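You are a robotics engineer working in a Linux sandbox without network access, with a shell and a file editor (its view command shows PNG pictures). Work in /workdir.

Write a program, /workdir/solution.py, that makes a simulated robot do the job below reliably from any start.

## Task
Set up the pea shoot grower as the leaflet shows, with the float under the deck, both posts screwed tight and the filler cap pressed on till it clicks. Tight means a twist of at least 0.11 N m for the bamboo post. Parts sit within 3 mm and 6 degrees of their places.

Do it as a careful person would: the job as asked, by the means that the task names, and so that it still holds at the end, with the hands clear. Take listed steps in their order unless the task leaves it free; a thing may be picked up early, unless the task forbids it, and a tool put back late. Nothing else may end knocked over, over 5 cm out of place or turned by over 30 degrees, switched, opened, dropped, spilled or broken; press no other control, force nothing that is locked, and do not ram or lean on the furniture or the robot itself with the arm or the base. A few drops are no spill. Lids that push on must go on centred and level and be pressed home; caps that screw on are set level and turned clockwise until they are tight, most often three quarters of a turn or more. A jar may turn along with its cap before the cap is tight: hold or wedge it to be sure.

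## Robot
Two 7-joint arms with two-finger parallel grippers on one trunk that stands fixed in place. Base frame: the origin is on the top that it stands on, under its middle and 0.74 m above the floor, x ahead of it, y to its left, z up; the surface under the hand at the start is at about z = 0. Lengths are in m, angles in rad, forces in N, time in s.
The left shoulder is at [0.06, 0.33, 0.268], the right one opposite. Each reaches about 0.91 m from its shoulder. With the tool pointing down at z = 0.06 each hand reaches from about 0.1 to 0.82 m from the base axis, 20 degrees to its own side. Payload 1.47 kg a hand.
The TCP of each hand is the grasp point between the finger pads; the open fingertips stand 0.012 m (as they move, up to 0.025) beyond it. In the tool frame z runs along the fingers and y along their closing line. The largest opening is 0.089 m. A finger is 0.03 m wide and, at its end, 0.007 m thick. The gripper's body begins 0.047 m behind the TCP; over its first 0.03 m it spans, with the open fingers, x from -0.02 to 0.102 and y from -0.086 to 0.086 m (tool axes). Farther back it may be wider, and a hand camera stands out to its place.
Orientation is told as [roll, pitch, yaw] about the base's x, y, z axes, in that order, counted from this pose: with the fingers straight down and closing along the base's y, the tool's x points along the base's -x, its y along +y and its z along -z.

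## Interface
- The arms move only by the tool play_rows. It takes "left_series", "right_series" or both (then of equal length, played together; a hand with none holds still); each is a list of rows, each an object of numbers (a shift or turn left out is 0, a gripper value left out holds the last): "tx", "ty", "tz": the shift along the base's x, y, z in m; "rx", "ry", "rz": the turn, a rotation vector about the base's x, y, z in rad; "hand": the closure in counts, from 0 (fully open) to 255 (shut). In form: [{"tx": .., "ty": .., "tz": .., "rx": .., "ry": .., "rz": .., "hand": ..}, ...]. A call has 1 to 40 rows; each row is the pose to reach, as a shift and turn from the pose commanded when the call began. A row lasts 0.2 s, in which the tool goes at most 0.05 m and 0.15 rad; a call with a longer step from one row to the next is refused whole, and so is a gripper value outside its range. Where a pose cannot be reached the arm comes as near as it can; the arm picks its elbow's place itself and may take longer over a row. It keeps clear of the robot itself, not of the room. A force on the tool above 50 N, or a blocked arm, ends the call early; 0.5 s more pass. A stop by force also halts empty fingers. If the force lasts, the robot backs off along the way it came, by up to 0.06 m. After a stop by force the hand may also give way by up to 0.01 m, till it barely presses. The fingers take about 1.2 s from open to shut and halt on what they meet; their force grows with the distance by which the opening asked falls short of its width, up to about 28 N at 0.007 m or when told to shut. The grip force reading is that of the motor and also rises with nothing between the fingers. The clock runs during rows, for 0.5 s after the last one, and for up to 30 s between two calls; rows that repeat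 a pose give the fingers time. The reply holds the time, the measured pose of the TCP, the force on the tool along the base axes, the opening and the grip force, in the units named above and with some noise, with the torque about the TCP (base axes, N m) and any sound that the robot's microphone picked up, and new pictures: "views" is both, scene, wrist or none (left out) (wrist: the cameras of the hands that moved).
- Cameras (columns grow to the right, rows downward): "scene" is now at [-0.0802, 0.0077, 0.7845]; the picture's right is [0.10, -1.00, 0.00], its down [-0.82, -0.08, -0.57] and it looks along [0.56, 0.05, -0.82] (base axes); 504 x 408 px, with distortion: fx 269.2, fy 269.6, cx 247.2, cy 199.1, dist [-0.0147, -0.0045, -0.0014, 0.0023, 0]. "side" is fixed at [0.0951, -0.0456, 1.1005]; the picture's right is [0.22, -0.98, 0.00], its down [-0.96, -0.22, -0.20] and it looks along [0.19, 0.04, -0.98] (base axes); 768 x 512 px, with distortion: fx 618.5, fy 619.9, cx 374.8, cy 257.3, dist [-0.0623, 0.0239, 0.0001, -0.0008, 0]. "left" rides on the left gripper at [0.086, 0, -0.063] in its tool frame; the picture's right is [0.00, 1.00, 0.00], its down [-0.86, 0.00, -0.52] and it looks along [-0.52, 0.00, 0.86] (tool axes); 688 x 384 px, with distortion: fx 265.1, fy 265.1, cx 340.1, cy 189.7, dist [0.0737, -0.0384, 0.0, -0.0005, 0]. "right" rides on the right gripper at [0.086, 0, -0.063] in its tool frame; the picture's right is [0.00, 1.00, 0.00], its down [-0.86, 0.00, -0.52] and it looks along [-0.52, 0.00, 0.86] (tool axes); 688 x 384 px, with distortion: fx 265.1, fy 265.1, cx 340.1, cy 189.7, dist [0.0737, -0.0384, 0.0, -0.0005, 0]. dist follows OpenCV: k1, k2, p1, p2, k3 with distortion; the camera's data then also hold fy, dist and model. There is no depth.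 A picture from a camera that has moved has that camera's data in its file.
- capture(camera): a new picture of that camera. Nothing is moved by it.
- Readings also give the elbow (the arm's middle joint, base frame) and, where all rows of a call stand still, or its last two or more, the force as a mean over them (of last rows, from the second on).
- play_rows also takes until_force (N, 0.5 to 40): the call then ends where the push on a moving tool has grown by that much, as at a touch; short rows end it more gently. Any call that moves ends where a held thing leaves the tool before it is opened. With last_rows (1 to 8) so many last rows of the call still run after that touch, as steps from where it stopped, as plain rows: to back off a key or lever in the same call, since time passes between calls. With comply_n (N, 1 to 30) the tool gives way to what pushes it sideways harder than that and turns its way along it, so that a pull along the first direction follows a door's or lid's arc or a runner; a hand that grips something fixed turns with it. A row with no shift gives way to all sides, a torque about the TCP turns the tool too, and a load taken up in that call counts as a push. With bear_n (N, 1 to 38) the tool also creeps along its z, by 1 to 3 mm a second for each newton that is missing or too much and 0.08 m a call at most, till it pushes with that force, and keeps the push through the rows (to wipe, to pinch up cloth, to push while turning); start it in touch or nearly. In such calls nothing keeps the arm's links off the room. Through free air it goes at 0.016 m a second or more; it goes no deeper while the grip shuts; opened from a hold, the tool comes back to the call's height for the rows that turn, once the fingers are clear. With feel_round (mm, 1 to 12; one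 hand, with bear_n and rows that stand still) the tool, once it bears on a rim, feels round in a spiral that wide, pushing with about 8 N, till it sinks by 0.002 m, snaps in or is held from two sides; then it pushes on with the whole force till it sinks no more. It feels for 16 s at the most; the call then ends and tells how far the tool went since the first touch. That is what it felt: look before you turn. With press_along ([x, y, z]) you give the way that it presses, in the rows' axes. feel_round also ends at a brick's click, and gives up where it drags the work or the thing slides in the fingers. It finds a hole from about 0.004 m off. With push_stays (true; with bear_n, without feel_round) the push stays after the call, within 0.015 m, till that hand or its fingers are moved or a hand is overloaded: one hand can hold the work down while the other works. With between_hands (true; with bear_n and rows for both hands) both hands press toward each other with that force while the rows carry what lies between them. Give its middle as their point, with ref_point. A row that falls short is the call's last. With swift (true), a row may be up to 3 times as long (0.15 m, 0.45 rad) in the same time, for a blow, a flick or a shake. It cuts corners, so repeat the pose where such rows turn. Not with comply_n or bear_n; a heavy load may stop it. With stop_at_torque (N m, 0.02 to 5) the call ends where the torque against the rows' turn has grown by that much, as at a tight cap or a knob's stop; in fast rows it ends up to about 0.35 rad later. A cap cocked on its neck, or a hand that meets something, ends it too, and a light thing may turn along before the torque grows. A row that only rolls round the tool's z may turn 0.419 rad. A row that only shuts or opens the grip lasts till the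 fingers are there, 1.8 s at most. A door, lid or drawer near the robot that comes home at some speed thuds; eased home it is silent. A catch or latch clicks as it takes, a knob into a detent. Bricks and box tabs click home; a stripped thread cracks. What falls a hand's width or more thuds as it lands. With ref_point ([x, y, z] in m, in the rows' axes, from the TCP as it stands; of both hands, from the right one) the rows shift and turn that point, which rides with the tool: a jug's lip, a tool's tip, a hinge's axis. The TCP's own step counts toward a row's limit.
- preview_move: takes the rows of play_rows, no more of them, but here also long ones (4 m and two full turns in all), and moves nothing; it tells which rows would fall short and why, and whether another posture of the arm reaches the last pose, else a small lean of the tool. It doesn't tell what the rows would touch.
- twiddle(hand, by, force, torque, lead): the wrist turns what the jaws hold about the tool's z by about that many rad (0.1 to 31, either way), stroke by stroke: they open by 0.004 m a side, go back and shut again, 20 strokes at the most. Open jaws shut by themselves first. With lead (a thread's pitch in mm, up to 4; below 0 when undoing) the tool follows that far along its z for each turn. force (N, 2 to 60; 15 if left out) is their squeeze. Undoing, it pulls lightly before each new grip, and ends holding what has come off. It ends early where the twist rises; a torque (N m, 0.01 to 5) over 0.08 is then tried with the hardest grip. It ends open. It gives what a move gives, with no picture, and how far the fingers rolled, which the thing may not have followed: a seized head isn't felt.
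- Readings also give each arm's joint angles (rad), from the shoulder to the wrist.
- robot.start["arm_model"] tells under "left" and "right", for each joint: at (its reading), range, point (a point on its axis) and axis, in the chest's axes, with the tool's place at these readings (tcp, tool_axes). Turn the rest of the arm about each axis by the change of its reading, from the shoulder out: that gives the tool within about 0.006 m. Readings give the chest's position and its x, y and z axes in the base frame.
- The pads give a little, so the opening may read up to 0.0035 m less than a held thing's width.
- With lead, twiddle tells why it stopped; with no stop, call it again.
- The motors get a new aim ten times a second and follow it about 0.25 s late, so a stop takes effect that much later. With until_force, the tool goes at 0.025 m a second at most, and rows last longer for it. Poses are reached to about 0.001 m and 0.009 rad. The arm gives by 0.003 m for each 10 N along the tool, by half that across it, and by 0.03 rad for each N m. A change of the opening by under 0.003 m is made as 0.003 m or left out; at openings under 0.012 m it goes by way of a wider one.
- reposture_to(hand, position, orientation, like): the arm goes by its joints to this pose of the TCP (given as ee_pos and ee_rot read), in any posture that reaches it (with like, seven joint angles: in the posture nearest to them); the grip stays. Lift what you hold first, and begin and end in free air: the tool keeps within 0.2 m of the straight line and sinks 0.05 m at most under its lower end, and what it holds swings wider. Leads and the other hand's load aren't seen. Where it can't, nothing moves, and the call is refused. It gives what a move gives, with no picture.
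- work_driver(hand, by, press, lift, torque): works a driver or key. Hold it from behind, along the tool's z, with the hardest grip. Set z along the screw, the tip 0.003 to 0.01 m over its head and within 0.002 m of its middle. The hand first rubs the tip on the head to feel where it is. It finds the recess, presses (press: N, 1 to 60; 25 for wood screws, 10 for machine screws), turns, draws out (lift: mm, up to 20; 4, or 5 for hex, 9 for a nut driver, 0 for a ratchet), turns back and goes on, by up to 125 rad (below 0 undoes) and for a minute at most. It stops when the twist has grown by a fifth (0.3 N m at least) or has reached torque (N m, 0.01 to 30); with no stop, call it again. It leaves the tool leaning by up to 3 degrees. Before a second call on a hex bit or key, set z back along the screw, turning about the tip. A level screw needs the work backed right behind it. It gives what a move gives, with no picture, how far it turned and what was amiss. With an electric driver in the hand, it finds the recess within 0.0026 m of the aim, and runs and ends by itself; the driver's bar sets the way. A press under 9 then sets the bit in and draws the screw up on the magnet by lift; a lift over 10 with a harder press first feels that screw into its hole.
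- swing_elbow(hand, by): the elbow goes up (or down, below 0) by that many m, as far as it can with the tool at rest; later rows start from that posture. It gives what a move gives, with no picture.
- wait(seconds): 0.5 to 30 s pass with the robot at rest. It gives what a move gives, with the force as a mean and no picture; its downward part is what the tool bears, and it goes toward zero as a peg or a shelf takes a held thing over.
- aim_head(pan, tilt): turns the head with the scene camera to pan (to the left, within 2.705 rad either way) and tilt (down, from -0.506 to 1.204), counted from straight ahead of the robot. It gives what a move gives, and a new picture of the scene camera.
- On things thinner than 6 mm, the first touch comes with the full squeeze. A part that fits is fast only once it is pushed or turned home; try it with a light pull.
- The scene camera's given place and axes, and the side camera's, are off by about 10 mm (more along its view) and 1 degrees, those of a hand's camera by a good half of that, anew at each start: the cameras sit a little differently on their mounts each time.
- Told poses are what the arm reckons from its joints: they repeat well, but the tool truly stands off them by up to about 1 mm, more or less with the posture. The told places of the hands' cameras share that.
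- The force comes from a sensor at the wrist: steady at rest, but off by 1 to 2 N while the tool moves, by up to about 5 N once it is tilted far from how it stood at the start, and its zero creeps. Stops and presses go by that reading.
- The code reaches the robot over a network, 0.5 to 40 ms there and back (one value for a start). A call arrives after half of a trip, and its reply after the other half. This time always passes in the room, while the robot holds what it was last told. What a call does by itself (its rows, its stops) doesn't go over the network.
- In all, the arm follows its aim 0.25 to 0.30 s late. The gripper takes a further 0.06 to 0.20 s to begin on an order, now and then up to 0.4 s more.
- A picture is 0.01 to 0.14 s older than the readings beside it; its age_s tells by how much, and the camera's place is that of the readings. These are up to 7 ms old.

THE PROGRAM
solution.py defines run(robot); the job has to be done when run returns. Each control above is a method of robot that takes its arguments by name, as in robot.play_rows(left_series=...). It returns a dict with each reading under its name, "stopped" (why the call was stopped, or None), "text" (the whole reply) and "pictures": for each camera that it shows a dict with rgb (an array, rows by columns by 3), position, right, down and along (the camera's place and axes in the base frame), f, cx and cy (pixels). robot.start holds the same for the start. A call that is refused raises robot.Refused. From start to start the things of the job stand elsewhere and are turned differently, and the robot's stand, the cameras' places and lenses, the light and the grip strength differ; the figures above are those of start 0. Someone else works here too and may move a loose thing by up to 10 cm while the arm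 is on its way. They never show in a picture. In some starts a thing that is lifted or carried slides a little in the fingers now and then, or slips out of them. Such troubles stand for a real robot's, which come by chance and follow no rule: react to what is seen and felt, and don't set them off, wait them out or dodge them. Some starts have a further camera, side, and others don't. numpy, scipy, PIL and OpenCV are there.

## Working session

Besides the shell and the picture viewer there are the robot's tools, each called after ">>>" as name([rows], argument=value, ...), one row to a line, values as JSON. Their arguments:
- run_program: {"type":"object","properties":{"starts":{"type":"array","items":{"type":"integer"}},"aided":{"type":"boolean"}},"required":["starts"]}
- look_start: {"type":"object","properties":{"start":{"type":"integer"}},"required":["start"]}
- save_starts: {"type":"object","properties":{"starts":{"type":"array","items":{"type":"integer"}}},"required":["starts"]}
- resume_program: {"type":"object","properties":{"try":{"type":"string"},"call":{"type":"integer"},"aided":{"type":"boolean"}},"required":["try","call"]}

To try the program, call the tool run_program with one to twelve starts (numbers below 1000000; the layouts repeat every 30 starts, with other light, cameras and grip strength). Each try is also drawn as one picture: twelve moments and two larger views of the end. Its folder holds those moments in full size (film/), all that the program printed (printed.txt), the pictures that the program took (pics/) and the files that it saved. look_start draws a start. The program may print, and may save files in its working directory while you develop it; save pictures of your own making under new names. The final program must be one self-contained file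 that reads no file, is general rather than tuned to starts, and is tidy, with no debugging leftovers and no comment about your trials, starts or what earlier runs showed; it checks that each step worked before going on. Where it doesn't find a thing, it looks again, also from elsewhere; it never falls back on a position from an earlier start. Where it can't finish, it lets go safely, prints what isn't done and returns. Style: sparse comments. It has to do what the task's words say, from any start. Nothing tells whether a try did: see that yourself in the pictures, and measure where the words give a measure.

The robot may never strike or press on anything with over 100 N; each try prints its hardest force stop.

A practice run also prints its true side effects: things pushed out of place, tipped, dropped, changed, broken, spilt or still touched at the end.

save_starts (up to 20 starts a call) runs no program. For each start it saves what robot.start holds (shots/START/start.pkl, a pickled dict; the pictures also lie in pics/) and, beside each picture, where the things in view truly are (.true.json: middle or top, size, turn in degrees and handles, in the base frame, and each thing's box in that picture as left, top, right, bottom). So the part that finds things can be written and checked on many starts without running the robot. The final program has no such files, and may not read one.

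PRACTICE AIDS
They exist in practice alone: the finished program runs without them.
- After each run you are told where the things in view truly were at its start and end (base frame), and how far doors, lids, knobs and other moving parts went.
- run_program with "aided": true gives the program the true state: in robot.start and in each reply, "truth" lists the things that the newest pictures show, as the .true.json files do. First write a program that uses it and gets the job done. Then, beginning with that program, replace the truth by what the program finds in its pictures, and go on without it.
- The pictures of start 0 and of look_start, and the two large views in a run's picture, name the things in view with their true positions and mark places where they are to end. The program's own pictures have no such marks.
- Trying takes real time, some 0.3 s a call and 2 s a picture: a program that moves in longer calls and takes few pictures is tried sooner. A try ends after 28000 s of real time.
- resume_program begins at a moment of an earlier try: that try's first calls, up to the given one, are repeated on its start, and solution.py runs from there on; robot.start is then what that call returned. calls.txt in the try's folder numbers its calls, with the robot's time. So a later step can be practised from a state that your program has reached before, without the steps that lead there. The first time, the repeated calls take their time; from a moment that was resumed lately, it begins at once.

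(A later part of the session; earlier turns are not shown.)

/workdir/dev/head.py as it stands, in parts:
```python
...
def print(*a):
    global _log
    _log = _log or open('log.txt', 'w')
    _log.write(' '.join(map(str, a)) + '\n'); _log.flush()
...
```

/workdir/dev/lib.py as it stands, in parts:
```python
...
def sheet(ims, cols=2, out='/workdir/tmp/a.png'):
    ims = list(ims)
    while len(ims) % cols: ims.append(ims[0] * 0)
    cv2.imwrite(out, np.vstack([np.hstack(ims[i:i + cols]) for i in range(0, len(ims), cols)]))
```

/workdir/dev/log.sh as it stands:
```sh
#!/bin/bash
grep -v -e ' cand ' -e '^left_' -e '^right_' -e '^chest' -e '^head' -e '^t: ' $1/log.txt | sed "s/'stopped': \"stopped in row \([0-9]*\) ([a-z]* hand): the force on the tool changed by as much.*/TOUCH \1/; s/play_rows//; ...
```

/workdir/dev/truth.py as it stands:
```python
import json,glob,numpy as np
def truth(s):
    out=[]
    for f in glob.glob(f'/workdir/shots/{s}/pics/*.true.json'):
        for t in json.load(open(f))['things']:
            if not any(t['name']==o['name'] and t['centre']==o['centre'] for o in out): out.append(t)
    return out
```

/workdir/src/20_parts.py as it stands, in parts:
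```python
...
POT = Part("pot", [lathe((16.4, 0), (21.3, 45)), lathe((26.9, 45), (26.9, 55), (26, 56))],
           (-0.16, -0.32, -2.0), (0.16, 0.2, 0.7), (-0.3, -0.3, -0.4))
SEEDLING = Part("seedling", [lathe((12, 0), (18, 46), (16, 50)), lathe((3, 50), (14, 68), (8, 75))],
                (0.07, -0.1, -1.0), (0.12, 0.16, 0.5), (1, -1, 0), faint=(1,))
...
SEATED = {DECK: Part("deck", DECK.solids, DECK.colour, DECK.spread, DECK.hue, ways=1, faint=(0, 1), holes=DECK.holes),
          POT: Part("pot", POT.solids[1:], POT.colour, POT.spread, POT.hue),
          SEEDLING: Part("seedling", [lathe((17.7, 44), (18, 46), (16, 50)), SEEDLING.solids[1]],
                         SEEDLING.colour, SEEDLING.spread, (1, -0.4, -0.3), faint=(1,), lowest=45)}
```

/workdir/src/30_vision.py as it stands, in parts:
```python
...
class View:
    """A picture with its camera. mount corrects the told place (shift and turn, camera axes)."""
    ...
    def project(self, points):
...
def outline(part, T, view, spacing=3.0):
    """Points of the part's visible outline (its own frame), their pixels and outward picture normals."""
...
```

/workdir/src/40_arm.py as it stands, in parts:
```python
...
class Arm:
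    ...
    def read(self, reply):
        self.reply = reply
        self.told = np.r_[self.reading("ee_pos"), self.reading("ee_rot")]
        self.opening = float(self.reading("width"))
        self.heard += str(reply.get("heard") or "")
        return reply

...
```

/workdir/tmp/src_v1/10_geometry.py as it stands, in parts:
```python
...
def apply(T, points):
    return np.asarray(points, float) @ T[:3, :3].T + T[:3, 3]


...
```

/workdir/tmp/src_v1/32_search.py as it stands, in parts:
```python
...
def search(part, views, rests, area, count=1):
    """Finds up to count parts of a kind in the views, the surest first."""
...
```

>>> run_program(starts=[0,31,32])

```text
start 0: the program ran to its end; ended at 716 s after 238 calls; force stops 0; side effects: none; picture: runs/015_start0/film.png
truly, at the start (base frame, m): grower trough middle [0.33, 0.02, 0.043], turned -85.0 degrees; water float middle [0.251, 0.321, 0.045], turned -84.0 degrees; pot deck middle [0.446, 0.377, 0.031], turned -84.0 degrees; plant pot middle [0.351, -0.2, 0.032], turned -87.0 degrees; seedling middle [0.246, -0.206, 0.041], turned -87.0 degrees; seedling dome middle [0.456, -0.195, 0.043], turned -87.0 degrees; plant pot middle [0.318, -0.279, 0.032], turned -31.0 degrees; seedling middle [0.251, -0.29, 0.041], turned -87.0 degrees; seedling dome middle [0.46, -0.28, 0.043], turned -87.0 degrees; plant pot middle [0.36, -0.37, 0.032], turned -87.0 degrees; seedling middle [0.255, -0.375, 0.041], turned -87.0 degrees; seedling dome middle [0.465, -0.365, 0.043], turned -87.0 degrees; bamboo rail middle [0.342, 0.366, 0.018], turned -84.0 degrees; filler cap middle [0.258, 0.262, 0.012], turned -84.0 degrees; bamboo post middle [0.238, 0.451, 0.07], turned -84.0 degrees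; bamboo post middle [0.244, 0.386, 0.07], turned -84.0 degrees
truly, at the end (base frame, m): grower trough middle [0.331, 0.02, 0.043], turned -85.0 degrees; water float middle [0.288, -0.023, 0.049], turned -139.0 degrees; pot deck middle [0.317, 0.018, 0.075], turned -85.0 degrees; plant pot middle [0.326, 0.097, 0.053], turned -37.0 degrees; seedling middle [0.328, 0.097, 0.066], turned -5.0 degrees; seedling dome middle [0.326, 0.097, 0.108], turned 38.0 degrees; plant pot middle [0.33, 0.019, 0.053], turned 4.0 degrees; seedling middle [0.331, 0.019, 0.066], turned -53.0 degrees; seedling dome middle [0.33, 0.019, 0.108], turned -52.0 degrees; plant pot middle [0.337, -0.057, 0.053], turned 5.0 degrees; seedling middle [0.339, -0.056, 0.066], turned -7.0 degrees; seedling dome middle [0.338, -0.057, 0.108], turned 21.0 degrees; bamboo rail middle [0.388, 0.024, 0.193], turned -85.0 degrees; filler cap middle [0.283, 0.055, 0.084], turned -125.0 degrees; bamboo post middle [0.397, -0.075, 0.138], turned -168.0 degrees; bamboo post middle [0.379, 0.125, 0.138], turned -133.0 degrees
t558 dome: it does not go onto its seat
t675 rail: stopped in row 4 (left hand): the held thing left the tool; the commanded pose is now the measured one
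real 846 cpu 26

start 31: the program ran to its end; ended at 775 s after 257 calls; force stops 0; side effects: none; picture: runs/015_start31/film.png
truly, at the start (base frame, m): grower trough middle [0.338, 0.048, 0.043], turned 25.0 degrees; water float middle [0.248, 0.328, 0.045], turned -93.0 degrees; pot deck middle [0.45, 0.351, 0.031], turned -94.0 degrees; plant pot middle [0.351, -0.171, 0.032], turned -88.0 degrees; seedling middle [0.246, -0.175, 0.041], turned -88.0 degrees; seedling dome middle [0.456, -0.167, 0.043], turned -88.0 degrees; plant pot middle [0.342, -0.269, 0.032], turned -84.0 degrees; seedling middle [0.249, -0.26, 0.041], turned -88.0 degrees; seedling dome middle [0.459, -0.252, 0.043], turned -88.0 degrees; plant pot middle [0.358, -0.341, 0.032], turned -88.0 degrees; seedling middle [0.253, -0.345, 0.041], turned -88.0 degrees; seedling dome middle [0.462, -0.337, 0.043], turned -88.0 degrees; bamboo rail middle [0.345, 0.357, 0.018], turned -93.0 degrees; filler cap middle [0.245, 0.268, 0.012], turned -93.0 degrees; bamboo post middle [0.256, 0.458, 0.07], turned -93.0 degrees; bamboo post middle [0.252, 0.393, 0.07], turned -93.0 degrees
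truly, at the end (base frame, m): grower trough middle [0.338, 0.05, 0.043], turned 24.0 degrees; water float middle [0.392, 0.023, 0.049], turned 155.0 degrees; pot deck middle [0.345, 0.036, 0.075], turned 24.0 degrees; plant pot middle [0.269, 0.017, 0.053], turned -49.0 degrees; seedling middle [0.269, 0.018, 0.066], turned -80.0 degrees; seedling dome middle [0.269, 0.017, 0.108], turned -79.0 degrees; plant pot middle [0.339, 0.05, 0.053], turned -44.0 degrees; seedling middle [0.34, 0.05, 0.066], turned -65.0 degrees; seedling dome middle [0.339, 0.05, 0.108], turned -49.0 degrees; plant pot middle [0.412, 0.081, 0.053], turned -79.0 degrees; seedling middle [0.411, 0.08, 0.066], turned -108.0 degrees; seedling dome middle [0.412, 0.081, 0.108], turned -92.0 degrees; bamboo rail middle [0.314, 0.103, 0.193], turned -156.0 degrees; filler cap middle [0.322, -0.008, 0.084], turned -129.0 degrees; bamboo post middle [0.406, 0.143, 0.138], turned -157.0 degrees; bamboo post middle [0.223, 0.061, 0.138], turned -174.0 degrees
t617 dome: it does not go onto its seat
t683 dome: it does not go onto its seat
real 873 cpu 26

start 32: the program ran to its end; ended at 569 s after 175 calls; force stops 0; side effects: none; picture: runs/015_start32/film.png
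truly, at the start (base frame, m): grower trough middle [0.323, -0.002, 0.043], turned -162.0 degrees; water float middle [0.25, 0.257, 0.045], turned -81.0 degrees; pot deck middle [0.442, 0.322, 0.031], turned -81.0 degrees; plant pot middle [0.346, -0.192, 0.032], turned -86.0 degrees; seedling middle [0.242, -0.2, 0.041], turned -86.0 degrees; seedling dome middle [0.451, -0.184, 0.043], turned -86.0 degrees; plant pot middle [0.368, -0.284, 0.032], turned -84.0 degrees; seedling middle [0.248, -0.285, 0.041], turned -86.0 degrees; seedling dome middle [0.457, -0.269, 0.043], turned -86.0 degrees; plant pot middle [0.359, -0.362, 0.032], turned -86.0 degrees; seedling middle [0.254, -0.37, 0.041], turned -86.0 degrees; seedling dome middle [0.464, -0.354, 0.043], turned -86.0 degrees; bamboo rail middle [0.338, 0.306, 0.018], turned -81.0 degrees; filler cap middle [0.259, 0.197, 0.012], turned -81.0 degrees; bamboo post middle [0.23, 0.385, 0.07], turned -81.0 degrees; bamboo post middle [0.24, 0.321, 0.07], turned -81.0 degrees
truly, at the end (base frame, m): grower trough middle [0.323, -0.002, 0.043], turned -162.0 degrees; water float middle [0.272, 0.031, 0.049], turned -33.0 degrees; pot deck middle [0.318, 0.012, 0.075], turned -162.0 degrees; plant pot middle [0.395, 0.024, 0.053], turned -51.0 degrees; seedling middle [0.393, 0.025, 0.066], turned 4.0 degrees; seedling dome middle [0.451, -0.184, 0.043], turned -86.0 degrees; plant pot middle [0.322, -0.002, 0.053], turned -36.0 degrees; seedling middle [0.32, -0.003, 0.066], turned -21.0 degrees; seedling dome middle [0.457, -0.269, 0.043], turned -86.0 degrees; plant pot middle [0.249, -0.025, 0.053], turned 22.0 degrees; seedling middle [0.295, -0.342, 0.021], turned -67.0 degrees; seedling dome middle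 [0.464, -0.354, 0.043], turned -86.0 degrees; bamboo rail middle [0.338, 0.305, 0.018], turned -81.0 degrees; filler cap middle [0.345, 0.054, 0.084], turned -88.0 degrees; bamboo post middle [0.246, -0.087, 0.138], turned -162.0 degrees; bamboo post middle [0.436, -0.025, 0.138], turned -116.0 degrees
t497 seedling: stopped in row 3 (right hand): the held thing left the tool; the commanded pose is now the measured one
t528 seedling: stopped in row 8 (right hand): the held thing left the tool; the commanded pose is now the measured one
t550 seedling: it was not found
t564 seedling: it was not found
Stopped: gave up on the seedling. Not done: 5
real 639 cpu 21
```

View /workdir/runs/015_start0/film.png

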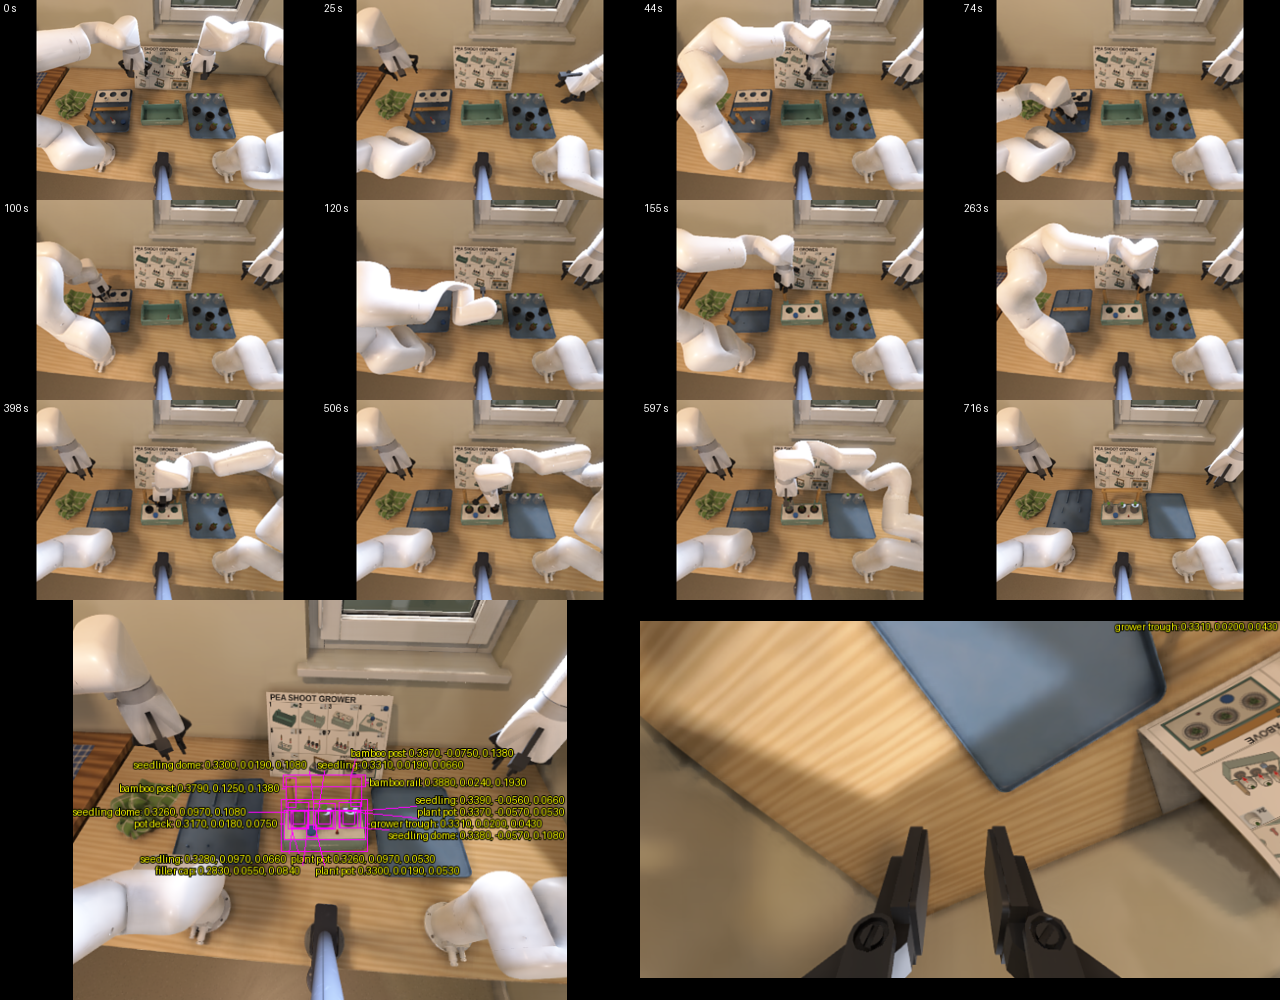

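```bash
cd /workdir; cat > dev/sum.py <<'E'
import sys, re
for run in sys.argv[1:]:
    print('#####', run); line = ''
    for l in open(f'/workdir/runs/{run}/log.txt'):
        l = l.rstrip()
        if l.startswith('=='): print(line); line = l[3:7]
        elif l.startswith('  close look'): line += ' cl %s/%s/%s' % re.search(r'share (\S+) colour (\S+) moved (\S+)', l).groups()
        elif l.startswith('  in hand'): line += ' ih ' + re.sub(r'\s+', ' ', l[10:]).replace('share ', '').replace('[ ', '[').replace(' ]', ']')
        elif l.startswith('  lowered'): line += ' lo ' + l[13:].split('|')[0].strip() + ']'
        elif l.startswith('  CHECK flat'): line += ' CK ' + l[13:].split('|')[0].strip()[:-4] + '] %s/%s' % re.search(r'share (\S+) colour (\S+)', l).groups()
        elif 'twiddle' in l: line += ' TW ' + re.search(r"rolled': ([\d.]+)", l).group(1)
        elif l.startswith('#') and 'heard' in l: line += ' HEARD ' + re.search(r"'heard': '([^']*)", l).group(1) + ('@' + re.search(r"'bear_n': (\d+)", l).group(1) if 'bear_n' in l else '')
        elif l.startswith('  level'): line += ' level ' + l.split()[3] + ' ' + l.split()[-1]
        elif l.startswith('  preview'): line += ' PV'
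        elif l[:1].islower() and ':' in l: line += ' !!' + l.split(':', 1)[1][:50]
    print(line)
E
python3 dev/sum.py 015_start0 015_start31 015_start32
```

```text
##### 015_start0
 level 1.7 0.99 level 0.6 0.99
floa cl 0.93/0.37/0.7 ih [-0.1 -0. -0.] [0. -0.4 0.] 0.74 lo [0.1 0.4 -0.7] CK [0.1 0.2] 0.67/0.45
deck cl 0.92/0.79/0.7 ih [0.2 0.4 1.5] [-0.2 -0. 3.2] 0.81 ih [-0. 0.1 -0.4] [0.2 0. 0.] 0.83 lo [0.2 0.2 0.1] CK [0.2 -0.2] 0.96/0.75
fill cl 0.89/0.30/0.5 ih [-0.4 0. -0.6] [0. 6.2 0.] 0.90 ih [0. 0. -0.1] [-0. -0.6 -0.] 0.90 lo [-0.1 0.0 -3.2] HEARD snap@14 CK [1.5 0.0] 0.68/0.23
post cl 0.92/0.48/1.1 ih [-0. -0.1 0.] [0.2 -0.1 0.] 0.90 lo [0.1 -0.2 0.4] CK [-0.8 -1.1] 0.96/0.53 TW 18.78 CK [-0.6 -1.2] 0.75/0.55
post cl 0.97/0.41/0.7 ih [-0.4 0.2 -0.5] [-0.4 0.3 -0.] 0.82 lo [-1.5 -0.9 0.5] CK [-0.0 -0.9] 0.90/0.57 TW 18.658 CK [0.1 -1.4] 0.64/0.46
pot cl 0.96/0.29/4.9 ih [0.6 0. 0.1] [-0. -0.6 -0.] 0.64 lo [-0.4 0.6 -1.0] CK [0.3 0.0] 0.93/0.39
pot cl 0.75/0.17/0.1 ih [-0.1 -0. 0.5] [0. -0. -0.] 0.63 lo [0.0 0.0 -0.9] CK [0.0 0.4] 1.00/0.37
pot cl 0.95/0.17/1.2 ih [-0. -0.1 4.5] [0. -6.6 -0.] 0.61 ih [-0.1 -0. -0.1] [-0. 0.3 0.] 0.62 lo [0.0 0.5 -2.7] CK [-0.6 -0.8] 0.89/0.40
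seed cl 1.00/0.59/0.9 ih [-0.5 0.1 -0.2] [-0. -0.4 0.] 0.67 lo [-0.0 0.6 0.2] CK [0.0 0.0] 0.00/-0.01
seed cl 1.00/0.43/0.3 ih [-0.4 0. -0.2] [0. -0.3 -0.] 0.66 lo [0.5 -0.5 -0.3] CK [0.0 0.0] 0.00/-0.01
seed cl 1.00/0.43/0.6 ih [1.3 0. 1.2] [-0. -5. 0.] 0.67 ih [0. 0. 0.1] [-0.1 0.4 -0.] 0.64 lo [-0.4 0.1 -0.8] CK [0.0 0.0] 0.00/-0.02
dome cl 1.00/0.36/1.2 ih [2.5 -0. -1.4] [0. -7.1 -0.] 0.89 ih [-0. -0.1 -0.3] [0. -0.1 -0.] 1.00 lo [-0.3 0.3 16.1] ih [0.1 -0. -0.2] [-0. -0. -0.] 1.00 lo [0.3 0.5 16.1] ih [0.1 -0. -0.1] [-0. -0. -0.] 1.00 lo [-0.5 0.3 16.3] !! it does not go onto its seat !! it does not go onto its seat lo [0.4 0.1 5.3] cl 1.00/0.32/1.2 ih [2.3 0. -1.7] [-0. -0.1 -0.] 1.00 lo [-0.4 -0.6 1.1] CK [-0.1 0.3] 1.00/0.74
dome cl 1.00/0.64/0.8 ih [0.3 -0.1 0.3] [0. 0. -0.] 0.59 lo [-0.8 0.3 -0.9] CK [-0.5 -0.3] 0.96/0.60
dome cl 1.00/0.62/0.6 ih [0.2 -0. 0.1] [0. 0.1 0.] 0.81 lo [0.2 0.2 -0.7] CK [-0.5 0.2] 1.00/0.63
rail cl 1.00/0.72/0.4 !! stopped in row 4 (left hand): the held thing left !! stopped in row 4 (left hand): the held thing left cl 1.00/0.70/1.3 ih [-0.4 0.1 0.4] [0. -0.4 -0.3] 0.76 lo [0.2 0.0 12.5] ih [-0. 0. 0.3] [-0. 0.1 -0.] 0.74 lo [0.0 -0.2 -0.3] CK [-0.2 0.5] 0.78/0.52
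##### 015_start31
 level 0.4 0.94 level 0.9 0.97
floa cl 0.76/0.27/0.6 ih [4.6 0.2 0.2] [-0.4 -5.5 0.] 0.85 ih [0.1 -0. -0.] [-0.1 0. -0.] 0.85 lo [-0.2 0.2 0.7] CK [-0.3 0.3] 0.78/0.39
deck cl 0.89/0.79/0.9 ih [0.4 0.9 0.4] [-0.3 -0.2 0.3] 0.67 lo [0.3 -0.2 -0.9] CK [0.2 -0.8] 0.96/0.49
fill cl 0.71/0.39/2.0 ih [-0.3 -0. 0.3] [-0. 1.2 0.] 0.77 lo [0.5 -0.4 -1.8] HEARD snap@14 CK [-0.2 -0.5] 0.63/0.43
post cl 0.99/0.50/0.9 ih [0.1 0.4 -0.1] [0.2 0.1 -0.] 0.89 lo [-0.2 -1.2 8.2] ih [0. 0.2 -0.] [0.1 0.1 0.] 0.90 lo [-0.4 0.8 0.4] CK [-0.6 -0.4] 0.91/0.12 TW 18.518 CK [-0.8 -0.6] 0.63/0.22
post cl 1.00/0.49/0.3 ih [-0.2 0.4 -0.] [0.5 0.2 0.] 0.74 lo [-0.5 -0.6 0.2] CK [-1.4 -1.2] 0.90/0.41 TW 18.815 CK [-0.7 -0.0] 0.92/0.31
pot cl 0.90/0.33/0.6 ih [0.3 0.1 -0.1] [0. -0.5 0.] 0.55 lo [1.0 -0.2 -1.0] CK [0.6 -1.2] 0.96/0.13
pot cl 0.82/0.20/0.2 ih [-0.1 0. -0.1] [-0. -0.4 -0.] 0.71 lo [0.1 0.8 -1.1] CK [0.3 1.3] 0.94/0.25
pot cl 0.93/0.27/0.7 ih [0.2 0. -0.4] [-0. -0.5 0.] 0.56 lo [0.2 -0.7 -1.2] CK [0.4 -1.7] 0.84/0.26
seed cl 1.00/0.21/0.5 ih [-0.3 0.1 -0.] [0. 0.2 -0.] 0.76 lo [-0.1 0.1 0.4] CK [0.0 0.0] 0.00/-0.00
seed cl 1.00/0.41/0.2 ih [-0.3 -0.1 -0.] [0. -0.2 -0.] 0.81 lo [0.4 0.0 -0.1] CK [0.0 0.0] 0.00/-0.00
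seed cl 1.00/0.37/1.0 ih [-0.4 -0.1 -0.1] [0. -0.2 0.] 0.67 lo [-0.7 -0.4 0.3] CK [0.0 0.0] 0.00/-0.01
dome cl 1.00/0.50/0.9 ih [-0.1 0. -0.2] [0. -0. 0.] 0.93 lo [0.6 -0.8 -0.4] CK [0.3 -0.6] 1.00/0.33
dome cl 1.00/0.48/0.9 ih [0.1 0. 0.1] [-0. 0. -0.] 0.79 lo [0.6 0.5 -0.3] CK [-0.3 0.6] 1.00/0.38
dome cl 0.95/0.30/0.8 ih [2.8 0.1 -1.1] [-0. -7. 0.] 1.00 ih [-0. 0. -0.3] [0. 0. 0.] 1.00 lo [0.4 0.3 16.4] ih [0.1 0. -0.2] [0. 0.1 0.] 1.00 lo [0.1 0.3 16.2] ih [0.1 0. -0.1] [0. 0.1 -0.] 0.96 lo [0.8 -0.8 16.0] !! it does not go onto its seat !! it does not go onto its seat lo [1.1 0.3 3.8] cl 0.94/0.33/1.0 ih [2.7 0.1 -1.2] [-0. -7. 0.] 1.00 ih [-0. 0.1 -0.2] [-0. 0. 0.] 0.96 lo [0.0 0.7 16.5] ih [0.1 0. -0.2] [0. 0. 0.] 1.00 lo [-0.2 0.1 16.7] ih [0.1 0. -0.1] [-0. 0. -0.] 1.00 lo [0.6 0.2 16.6] !! it does not go onto its seat !! it does not go onto its seat lo [0.4 1.0 4.4] cl 0.97/0.27/0.9 ih [0.1 0. 0.] [-0. 0.1 0.] 1.00 lo [0.9 0.1 -0.2] CK [-0.1 0.3] 1.00/0.45
rail cl 0.93/0.70/0.4 ih [-0.1 0.7 0.1] [0. -0.9 0.1] 0.91 lo [-0.6 -0.7 -0.0] CK [0.1 -1.0] 0.82/0.17
##### 015_start32
 level 0.3 0.98 level 0.4 0.96
floa cl 0.95/0.65/0.5 ih [-0. 0.3 0.] [-0.3 -0.3 0.] 0.89 lo [-0.2 0.6 -0.9] CK [-0.5 0.1] 0.94/0.36
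deck cl 0.93/0.82/0.9 ih [0. 0.9 0.8] [-0.4 0.2 0.2] 0.82 lo [-0.2 -0.5 0.9] CK [-0.0 -1.4] 0.80/0.40
fill cl 0.94/0.47/1.4 ih [-0.2 0.4 -0.2] [-0.1 -0. 0.] 1.00 lo [-0.6 0.1 -0.5] HEARD snap@26 CK [0.1 -0.3] 0.69/0.48
post cl 0.99/0.53/0.8 ih [-0.1 0.5 -1.] [-0.1 0.3 -0.] 0.88 lo [-0.1 -0.2 1.5] CK [-0.4 -0.2] 0.96/0.48 TW 18.658 CK [-0.5 -0.5] 0.81/0.38
post cl 0.98/0.50/1.0 ih [0.2 0.3 -0.1] [0.5 0. -0.] 0.82 lo [1.1 0.4 0.2] CK [1.2 -0.3] 0.90/0.18 TW 19.111 CK [1.2 -0.9] 0.96/0.23
pot cl 0.82/0.31/1.1 ih [0.2 0.3 -0.1] [-0. -0.5 -0.] 0.54 lo [0.1 0.6 -0.1] CK [-0.9 0.4] 0.95/0.41
pot cl 0.92/0.23/0.9 ih [-0.1 0.3 0.1] [0. -0.6 -0.] 0.71 lo [-0.3 -0.0 0.6] CK [-1.0 0.3] 0.93/0.45
pot cl 0.92/0.32/0.3 ih [0.8 0.2 -0.3] [-0.1 -0.7 -0.] 0.57 lo [-0.4 -1.0 -0.3] CK [-0.4 -1.5] 0.93/0.41
seed cl 1.00/0.40/1.2 ih [-0.4 0.2 -0.2] [-0. -0.4 0.] 0.60 lo [-0.2 -0.2 -0.0] CK [0.0 0.0] 0.00/-0.03
seed cl 1.00/0.46/1.1 ih [-0.2 0.1 -0.1] [-0.1 0.2 0.] 0.72 lo [0.1 0.2 -0.4] CK [0.0 0.0] 0.00/-0.01
seed cl 1.00/0.45/0.9 !! stopped in row 3 (right hand): the held thing lef !! stopped in row 3 (right hand): the held thing lef lo [-0.0 0.2 4.3] cl 1.00/0.43/1.4 HEARD thud !! stopped in row 8 (right hand): the held thing lef !! stopped in row 8 (right hand): the held thing lef lo [-0.1 0.2 -6.0] !! it was not found !! it was not found !! it was not found !! it was not found
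```

```bash
cd /workdir && dev/log.sh runs/015_start0 | sed -n '/== rail/,$p' | grep -v -e '^  track' -e '^  plan' | cut -c1-220 | head -24; echo; dev/log.sh runs/015_start32 | tac | sed '/== seedling/q' | tac | grep -v -e '^  track' -e '^  plan' -e '^    ' | cut -c1-220 | head -48
```

```text
== rail
STATE 212
#213 t667  {R: 10} -> [0.3606, -0.3994, 0.3288] [-0.002, 0.002, -0.595] F [0.3, 0.4, 0.2] M [-0.07, 0.04, 0.0] w 0.0259 0.0  
#215 t670  {L: 11} -> [0.3427, 0.3455, 0.0708] [0.002, -0.002, 1.676] F [0.26, 0.09, -0.21] M [0.01, -0.06, 0.01] w 0.0424 0.0  
  view 83 left bias [ 1.2  0.5 -0.4 -1.4 -1.  -0. ]
  close look [342.4 366.7 12.6 | yaw 96.1 tilt -0.11,1.03] share 1.00 colour 0.72 moved 0.4
#216 t670  {L: 1} -> [0.3442, 0.3458, 0.0584] [0.002, 0.016, 1.676] F [0.1, -0.1, 0.2] M [0.03, 0.01, 0.01] w 0.0424 0.1  
#217 t672  {L: 5, 'until_force': 4} -> [0.3436, 0.3469, 0.0393] [0.002, 0.016, 1.676] F [0.0, -0.2, -0.1] M [0.02, -0.01, 0.0] w 0.0424 0.0  
#218 t674  {L: 2} -> [0.3438, 0.3468, 0.0398] [0.0, 0.016, 1.676] F [-0.09, -0.16, 0.06] M [0.03, -0.03, 0.01] w 0.024 28.7  
#219 t675  {L: 24} -> [0.3426, 0.3471, 0.1512] [0.0, 0.016, 1.676] F [0.1, 0.3, 0.2] M [-0.04, 0.01, 0.0] w 0.0 23.4  {'stopped': 'stopped in row 4 (left hand): the held thing left the tool; the commanded pose is now the
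rail: stopped in row 4 (left hand): the held thing left the tool; the commanded pose is now the measured one
t675 rail: stopped in row 4 (left hand): the held thing left the tool; the commanded pose is now the measured one
#220 t676  {L: 4} -> [0.3423, 0.3472, 0.2012] [0.0, 0.016, 1.676] F [0.1, 0.0, -0.1] M [0.0, 0.02, 0.0] w 0.0 22.8  
#221 t680  {L: 16} -> [0.2709, 0.0146, 0.174] [-0.002, 0.497, -3.054] F [0.34, -0.83, 0.37] M [0.1, 0.08, 0.04] w 0.0888 0.1  
  view 84 left bias [ 1.2  0.7 -0.4 -1.8 -0.9 -0.9]
#222 t683  {L: 11} -> [0.3987, 0.3298, 0.2804] [0.004, 0.002, 2.901] F [-0.02, 0.63, 0.25] M [-0.05, -0.03, 0.0] w 0.0888 0.1  
  view 85 left bias [ 1.1  0.7 -0.2 -0.1 -0.7 -0.5]
#223 t686  {L: 14} -> [0.3288, 0.359, 0.2805] [-0.007, 0.398, 1.564] F [-0.69, -0.06, 0.16] M [0.0, -0.05, 0.01] w 0.0888 0.0  
  view 86 left bias [ 1.2  0.6 -0.2 -2.  -0.3 -0.5]
  loose 
    rail [339.3 362.2 12.1 | yaw 96.9 tilt 0.00,0.00]
#225 t689  {L: 8} -> [0.3405, 0.3412, 0.0702] [0.0, 0.002, 1.698] F [0.44, 0.23, -0.34] M [0.0, 0.02, 0.0] w 0.0419 0.1  
  view 87 left bias [ 1.1  0.7 -0.2 -1.7 -1.5 -0.6]
  close look [338.9 363.5 12.7 | yaw 97.0 tilt -0.04,0.95] share 1.00 colour 0.70 moved 1.3

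== seedling
STATE 140
#142 t491  {R: 22} -> [0.2581, -0.3668, 0.1288] [0.0, -0.3, -2.616] F [0.39, 0.91, -1.43] M [-0.13, 0.07, 0.03] w 0.0541 0.1  
  view 57 right bias [-0.7  0.3  0.   1.8  1.  -1.1]
  close look [253.2 -369.4 4.4 | yaw 0.0 tilt 0.00,0.00] share 1.00 colour 0.45 moved 0.9
#143 t492  {R: 1} -> [0.2574, -0.3676, 0.1164] [0.0, -0.302, -2.616] F [-0.1, 1.0, -0.8] M [-0.14, 0.03, 0.05] w 0.0541 0.1  
#144 t494  {R: 12, 'until_force': 4} -> [0.2582, -0.3672, 0.0715] [0.0, -0.3, -2.616] F [0.0, 1.0, -0.5] M [-0.13, 0.03, 0.04] w 0.0541 0.1  
#145 t496  {R: 2} -> [0.2582, -0.3672, 0.0716] [0.0, -0.3, -2.616] F [0.07, 1.04, -0.39] M [-0.15, 0.06, 0.04] w 0.0348 3.4  
#146 t497  {R: 31} -> [0.2576, -0.3672, 0.1357] [0.002, -0.299, -2.616] F [0.2, 0.5, -1.2] M [-0.08, 0.09, 0.01] w 0.0332 0.1  {'stopped': 'stopped in row 3 (right hand): the held thing left the tool; the commanded pose 
seedling: stopped in row 3 (right hand): the held thing left the tool; the commanded pose is now the measured one
t497 seedling: stopped in row 3 (right hand): the held thing left the tool; the commanded pose is now the measured one
#147 t498  {R: 3} -> [0.2582, -0.367, 0.097] [0.0, -0.302, -2.616] F [0.2, 0.8, -0.9] M [-0.11, 0.09, 0.02] w 0.0332 0.0  
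#148 t499  {R: 1} -> [0.2581, -0.3671, 0.0969] [0.0, -0.301, -2.616] F [0.12, 0.68, -0.9] M [-0.08, 0.06, 0.03] w 0.0332 0.1  
#149 t503  {R: 21, 'until_force': 3.5} -> [0.2583, -0.367, 0.0759] [0.0, -0.302, -2.616] F [-0.2, 0.9, -0.9] M [-0.13, 0.02, 0.04] w 0.0332 0.0  {TOUCH 16
  lowered to [-0.0 0.2 4.3 | yaw 0.0 tilt 0.10,0.06]
#150 t504  {R: 2} -> [0.2583, -0.367, 0.0759] [0.0, -0.3, -2.616] F [-0.19, 0.89, -0.89] M [-0.12, 0.03, 0.04] w 0.044 0.1  
#151 t506  {R: 7} -> [0.2579, -0.3673, 0.1486] [0.0, -0.3, -2.616] F [-0.33, 1.01, -0.76] M [-0.14, 0.03, 0.04] w 0.044 0.1  
  view 58 right bias [-0.4  0.1  0.2  1.7  1.2 -1.2]
#152 t511  {R: 26} -> [0.2968, -0.0097, 0.2527] [0.002, 0.379, 2.266] F [0.2, 0.1, -0.2] M [0.0, 0.03, -0.01] w 0.0887 0.0  {'right hand out of reach, approached as far as the arm can': "row 18 (row 18: the arm would mee
  view 59 right bias [-0.5  0.   0.4  1.4  0.8 -0.8]
#153 t514  {R: 12} -> [0.4004, -0.3301, 0.28] [-0.004, 0.0, -2.897] F [0.05, -0.16, -0.52] M [-0.01, 0.03, 0.0] w 0.0887 0.0  
  view 60 right bias [-0.3 -0.1  0.1  1.6  0.8 -0.4]
#154 t517  {R: 14} -> [0.33, -0.3597, 0.2802] [0.004, 0.4, -1.571] F [-0.1, 0.07, -0.84] M [0.06, 0.05, 0.02] w 0.0887 0.1  
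  view 61 right bias [-0.6  0.1  0.3  1.6  0.9 -0.6]
  loose 
#156 t521  {R: 13} -> [0.2539, -0.3675, 0.128] [0.0, -0.297, -2.618] F [-0.06, 0.87, -0.94] M [-0.07, 0.0, 0.02] w 0.0536 0.1  
  view 62 right bias [-0.1 -0.2  0.2  1.6 -0.  -0. ]
  close look [250.0 -371.0 4.2 | yaw 0.0 tilt 0.00,0.00] share 1.00 colour 0.43 moved 1.4
#157 t522  {R: 1} -> [0.254, -0.3686, 0.1156] [0.0, -0.297, -2.618] F [-0.1, 0.8, -0.6] M [-0.11, 0.03, 0.02] w 0.0536 0.0  
#158 t525  {R: 11, 'until_force': 4} -> [0.2544, -0.3686, 0.072] [0.0, -0.299, -2.618] F [0.0, 0.8, -0.5] M [-0.1, 0.02, 0.01] w 0.0536 0.1  
#159 t526  {R: 2} -> [0.2546, -0.3685, 0.0723] [0.0, -0.297, -2.618] F [-0.08, 0.82, -0.07] M [-0.1, 0.02, 0.01] w 0.0343 4.1  
#160 t528  {R: 31} -> [0.2544, -0.3681, 0.2705] [0.0, -0.293, -2.616] F [0.3, 0.8, -0.9] M [-0.14, 0.09, 0.01] w 0.0328 0.1  {'stopped': 'stopped in row 8 (right hand): the held thing left the tool; the commanded pose is
seedling: stopped in row 8 (right hand): the held thing left the tool; the commanded pose is now the measured one
t528 seedling: stopped in row 8 (right hand): the held thing left the tool; the commanded pose is now the measured one
#161 t530  {R: 8} -> [0.2544, -0.3686, 0.0974] [0.0, -0.299, -2.618] F [0.0, 0.8, -0.7] M [-0.12, 0.04, 0.04] w 0.0328 0.1  
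#162 t531  {R: 1} -> [0.2543, -0.3686, 0.0973] [0.0, -0.297, -2.618] F [0.03, 0.88, -0.75] M [-0.11, 0.03, 0.04] w 0.0328 0.0  
#163 t536  {R: 21, 'until_force': 3.5} -> [0.2545, -0.3681, 0.0663] [0.0, -0.298, -2.618] F [-0.2, 1.1, -0.8] M [-0.15, 0.01, 0.04] w 0.0328 0.0  
  lowered to [-0.1 0.2 -6.0 | yaw 0.0 tilt 0.05,0.03]
#164 t537  {R: 2} -> [0.2545, -0.3681, 0.0663] [0.0, -0.298, -2.618] F [-0.2, 1.1, -0.79] M [-0.16, 0.02, 0.05] w 0.0435 0.0  
#165 t539  {R: 7} -> [0.2548, -0.3682, 0.1374] [0.0, -0.298, -2.618] F [-0.45, 0.9, -0.79] M [-0.14, 0.02, 0.03] w 0.0435 0.1  
  view 63 right bias [-0.4 -0.1  0.2  2.1  0.3 -0.2]
#166 t544  {R: 26} -> [0.2959, -0.0089, 0.2421] [0.005, 0.377, 2.267] F [-0.2, -0.2, -0.3] M [0.01, -0.01, 0.01] w 0.0887 0.0  {'right hand out of reach, approached as far as the arm can': "row 18 (row 18: the arm would 
  view 64 right bias [-0.3 -0.   0.4  1.3 -0.3  0.2]
#167 t547  {R: 12} -> [0.4009, -0.3309, 0.2798] [-0.003, 0.002, -2.897] F [0.29, -0.1, -0.72] M [-0.05, 0.03, -0.01] w 0.0887 0.0  
  view 65 right bias [-0.6  0.2  0.1  2.6  0.7 -0.5]
#168 t550  {R: 14} -> [0.3298, -0.3599, 0.2794] [0.002, 0.4, -1.572] F [-0.22, 0.0, -0.87] M [0.06, 0.03, 0.0] w 0.0887 0.0  
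  view 66 right bias [-0.6  0.3  0.5  2.   0.3 -1.4]
  loose 
```

```bash
cd /workdir && grep -e '^==' -e '^  view' -e 'in hand' -e 'CHECK flat' runs/015_start0/log.txt | sed 's/ bias.*//; s/  view //; s/  in hand.*/ih/; s/  CHECK.*/ck/' | tr '\n' ' '; echo; grep -e '^==' -e '^  view' -e 'in hand' -e 'CHECK flat' runs/015_start31/log.txt | sed 's/ bias.*//; s/  view //; s/  in hand.*/ih/; s/  CHECK.*/ck/' | tr '\n' ' ' | sed 's/left //g; s/right //g' | cut -c150-; grep -h '^#' runs/015_start*/log.txt | grep -e 'w 0.03[345].* [2-9]\.[0-9] j' | grep "series': 2}" | sed 's/.*\] \[\([^]]*\)\] F.* w /\1 w /; s/ j.*//'
```

```text
0 right 1 right 2 right 3 right 4 right 5 right 6 right 7 right 8 right 9 right 10 left 11 left 12 left 13 left 14 left 15 left 16 left 17 left 18 left 19 left 20 left == float 21 left 22 left ih 23 left 24 left ck == deck 25 left 26 left ih 27 left ih 28 left 29 left ck == filler cap 30 left 31 left ih 32 left ih 33 left ck == post 34 left 35 left ih 36 left ck 37 left 38 left ck == post 39 left 40 left ih 41 left ck 42 left 43 left ck == pot 44 right 45 right ih 46 right ck == pot 47 right 48 right ih 49 right ck == pot 50 right 51 right ih 52 right ih 53 right ck == seedling 54 right 55 right ih 56 right ck == seedling 57 right 58 right ih 59 right ck == seedling 60 right 61 right ih 62 right ih 63 right ck == dome 64 right 65 right ih 66 right ih 67 right ih 68 right ih 69 right 70 right 71 right 72 right 73 right 74 right 75 right ih 76 right ck == dome 77 right 78 right ih 79 right ck == dome 80 right 81 right ih 82 right ck == rail 83 left 84 left 85 left 86 left 87 left 88 left ih 89 left ih 90 left ck 
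33 34 ih 35 ih 36 ck 37 38 ck == post 39 40 ih 41 ck 42 43 ck == pot 44 45 ih 46 ck == pot 47 48 ih 49 ck == pot 50 51 ih 52 ck == seedling 53 54 ih 55 ck == seedling 56 57 ih 58 ck == seedling 59 60 ih 61 ck == dome 62 63 ih 64 ck == dome 65 66 ih 67 ck == dome 68 69 ih 70 ih 71 ih 72 ih 73 74 75 76 77 78 79 ih 80 ih 81 ih 82 ih 83 84 85 86 87 88 89 ih 90 ck == rail 91 92 ih 93 ck 
-0.004, -0.297, -1.313 w 0.0344 3.4
-0.003, -0.148, 2.882 w 0.0347 4.5
-0.002, -0.3, -2.615 w 0.0347 4.1
0.002, -0.304, 3.14 w 0.0347 4.1
0.002, -0.156, 2.881 w 0.0344 2.5
0.004, -0.3, 2.353 w 0.0347 4.0
-0.001, -0.304, -2.88 w 0.0343 3.1
0.003, -0.148, -2.358 w 0.0348 3.5
0.0, -0.3, -2.616 w 0.0348 3.4
0.0, -0.297, -2.618 w 0.0343 4.1
```

```bash
cd /workdir && cat >> dev/lib.py <<'E'
def load(run):
    S = pickle.load(open(f'/workdir/runs/{run}/shots.pkl', 'rb')); V = []
    try: st = pickle.load(open(f'/workdir/runs/{run}/states.pkl', 'rb')); st = st[min(st)]['arms']
    except OSError: st = None
    M = {l.split()[1]: np.array(l[l.index('[') + 1:l.index(']')].split(), float) / 1000 for l in open(f'/workdir/runs/{run}/log.txt') if l.startswith('MOUNT')}
    for s in S:
        k = int(s[1] == 'right')
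        v = View(s[2], st[k][0] if st else M.get(s[1], s[4]), s[3][s[1] + '_width']); v.side = s[1]; v.reply = s[3]; v.wood = st[k][1] if st else None; V.append(v)
    return V
def states(run): return list(pickle.load(open(f'/workdir/runs/{run}/states.pkl', 'rb')).values())
def crop(v, p, items=(), half=(66, 66), s=3, tag='', gain=1.0):
    c = v.project(np.array(p)); x0, y0 = np.round(c - half)
    Mx = np.array([[s, 0, -x0 * s + (s - 1) / 2], [0, s, -y0 * s + (s - 1) / 2]], float)
    im = cv2.warpAffine(np.ascontiguousarray(v.rgb[:, :, ::-1]), Mx, (int(2 * half[0] * s), int(2 * half[1] * s)), flags=cv2.INTER_CUBIC)
    im = (255 * (im / 255.) ** (1 / gain)).astype(np.uint8)
    for part, T in items:
        P, px, n = outline(part, T, v, 5)
        for q in px @ Mx[:, :2].T + Mx[:, 2]: cv2.circle(im, tuple(np.round(q * 16).astype(int)), 20, (0, 0, 255), -1, cv2.LINE_AA, 4)
    im = np.ascontiguousarray(im[::-1, ::-1]); cv2.putText(im, str(tag), (3, 15), 0, 0.5, (0, 255, 255), 1)
    return im
E
cat > tmp/c8.py <<'E'
exec(open('/workdir/dev/lib.py').read())
V = load('015_start0'); S = states('015_start0'); F = dict(S[-1]['fitted'])
ims = []
for i, k in ((55, 8), (58, 9)): ims.append(crop(V[i], apply(V[i].tool, (0, 0, .03)), tag=i, gain=1.5))
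for i in (65, 66): ims.append(crop(V[i], apply(V[i].tool, (0, 0, .04)), half=(99, 99), s=2, tag=i))
for i, k in ((56, 8), (59, 9), (63, 10)): ims.append(crop(V[i], apply(F[k], (0, 0, .05)), [(SEATED[SEEDLING], F[k]), (SEATED[POT], F[k - 3])], half=(49.5, 49.5), s=4, tag=i, gain=1.5))
ims.append(crop(V[75], apply(V[75].tool, (0, 0, .04)), half=(99, 99), s=2, tag=75))
sheet(ims, 4)
E
python3 tmp/c8.py
```

```text
(no output)
```

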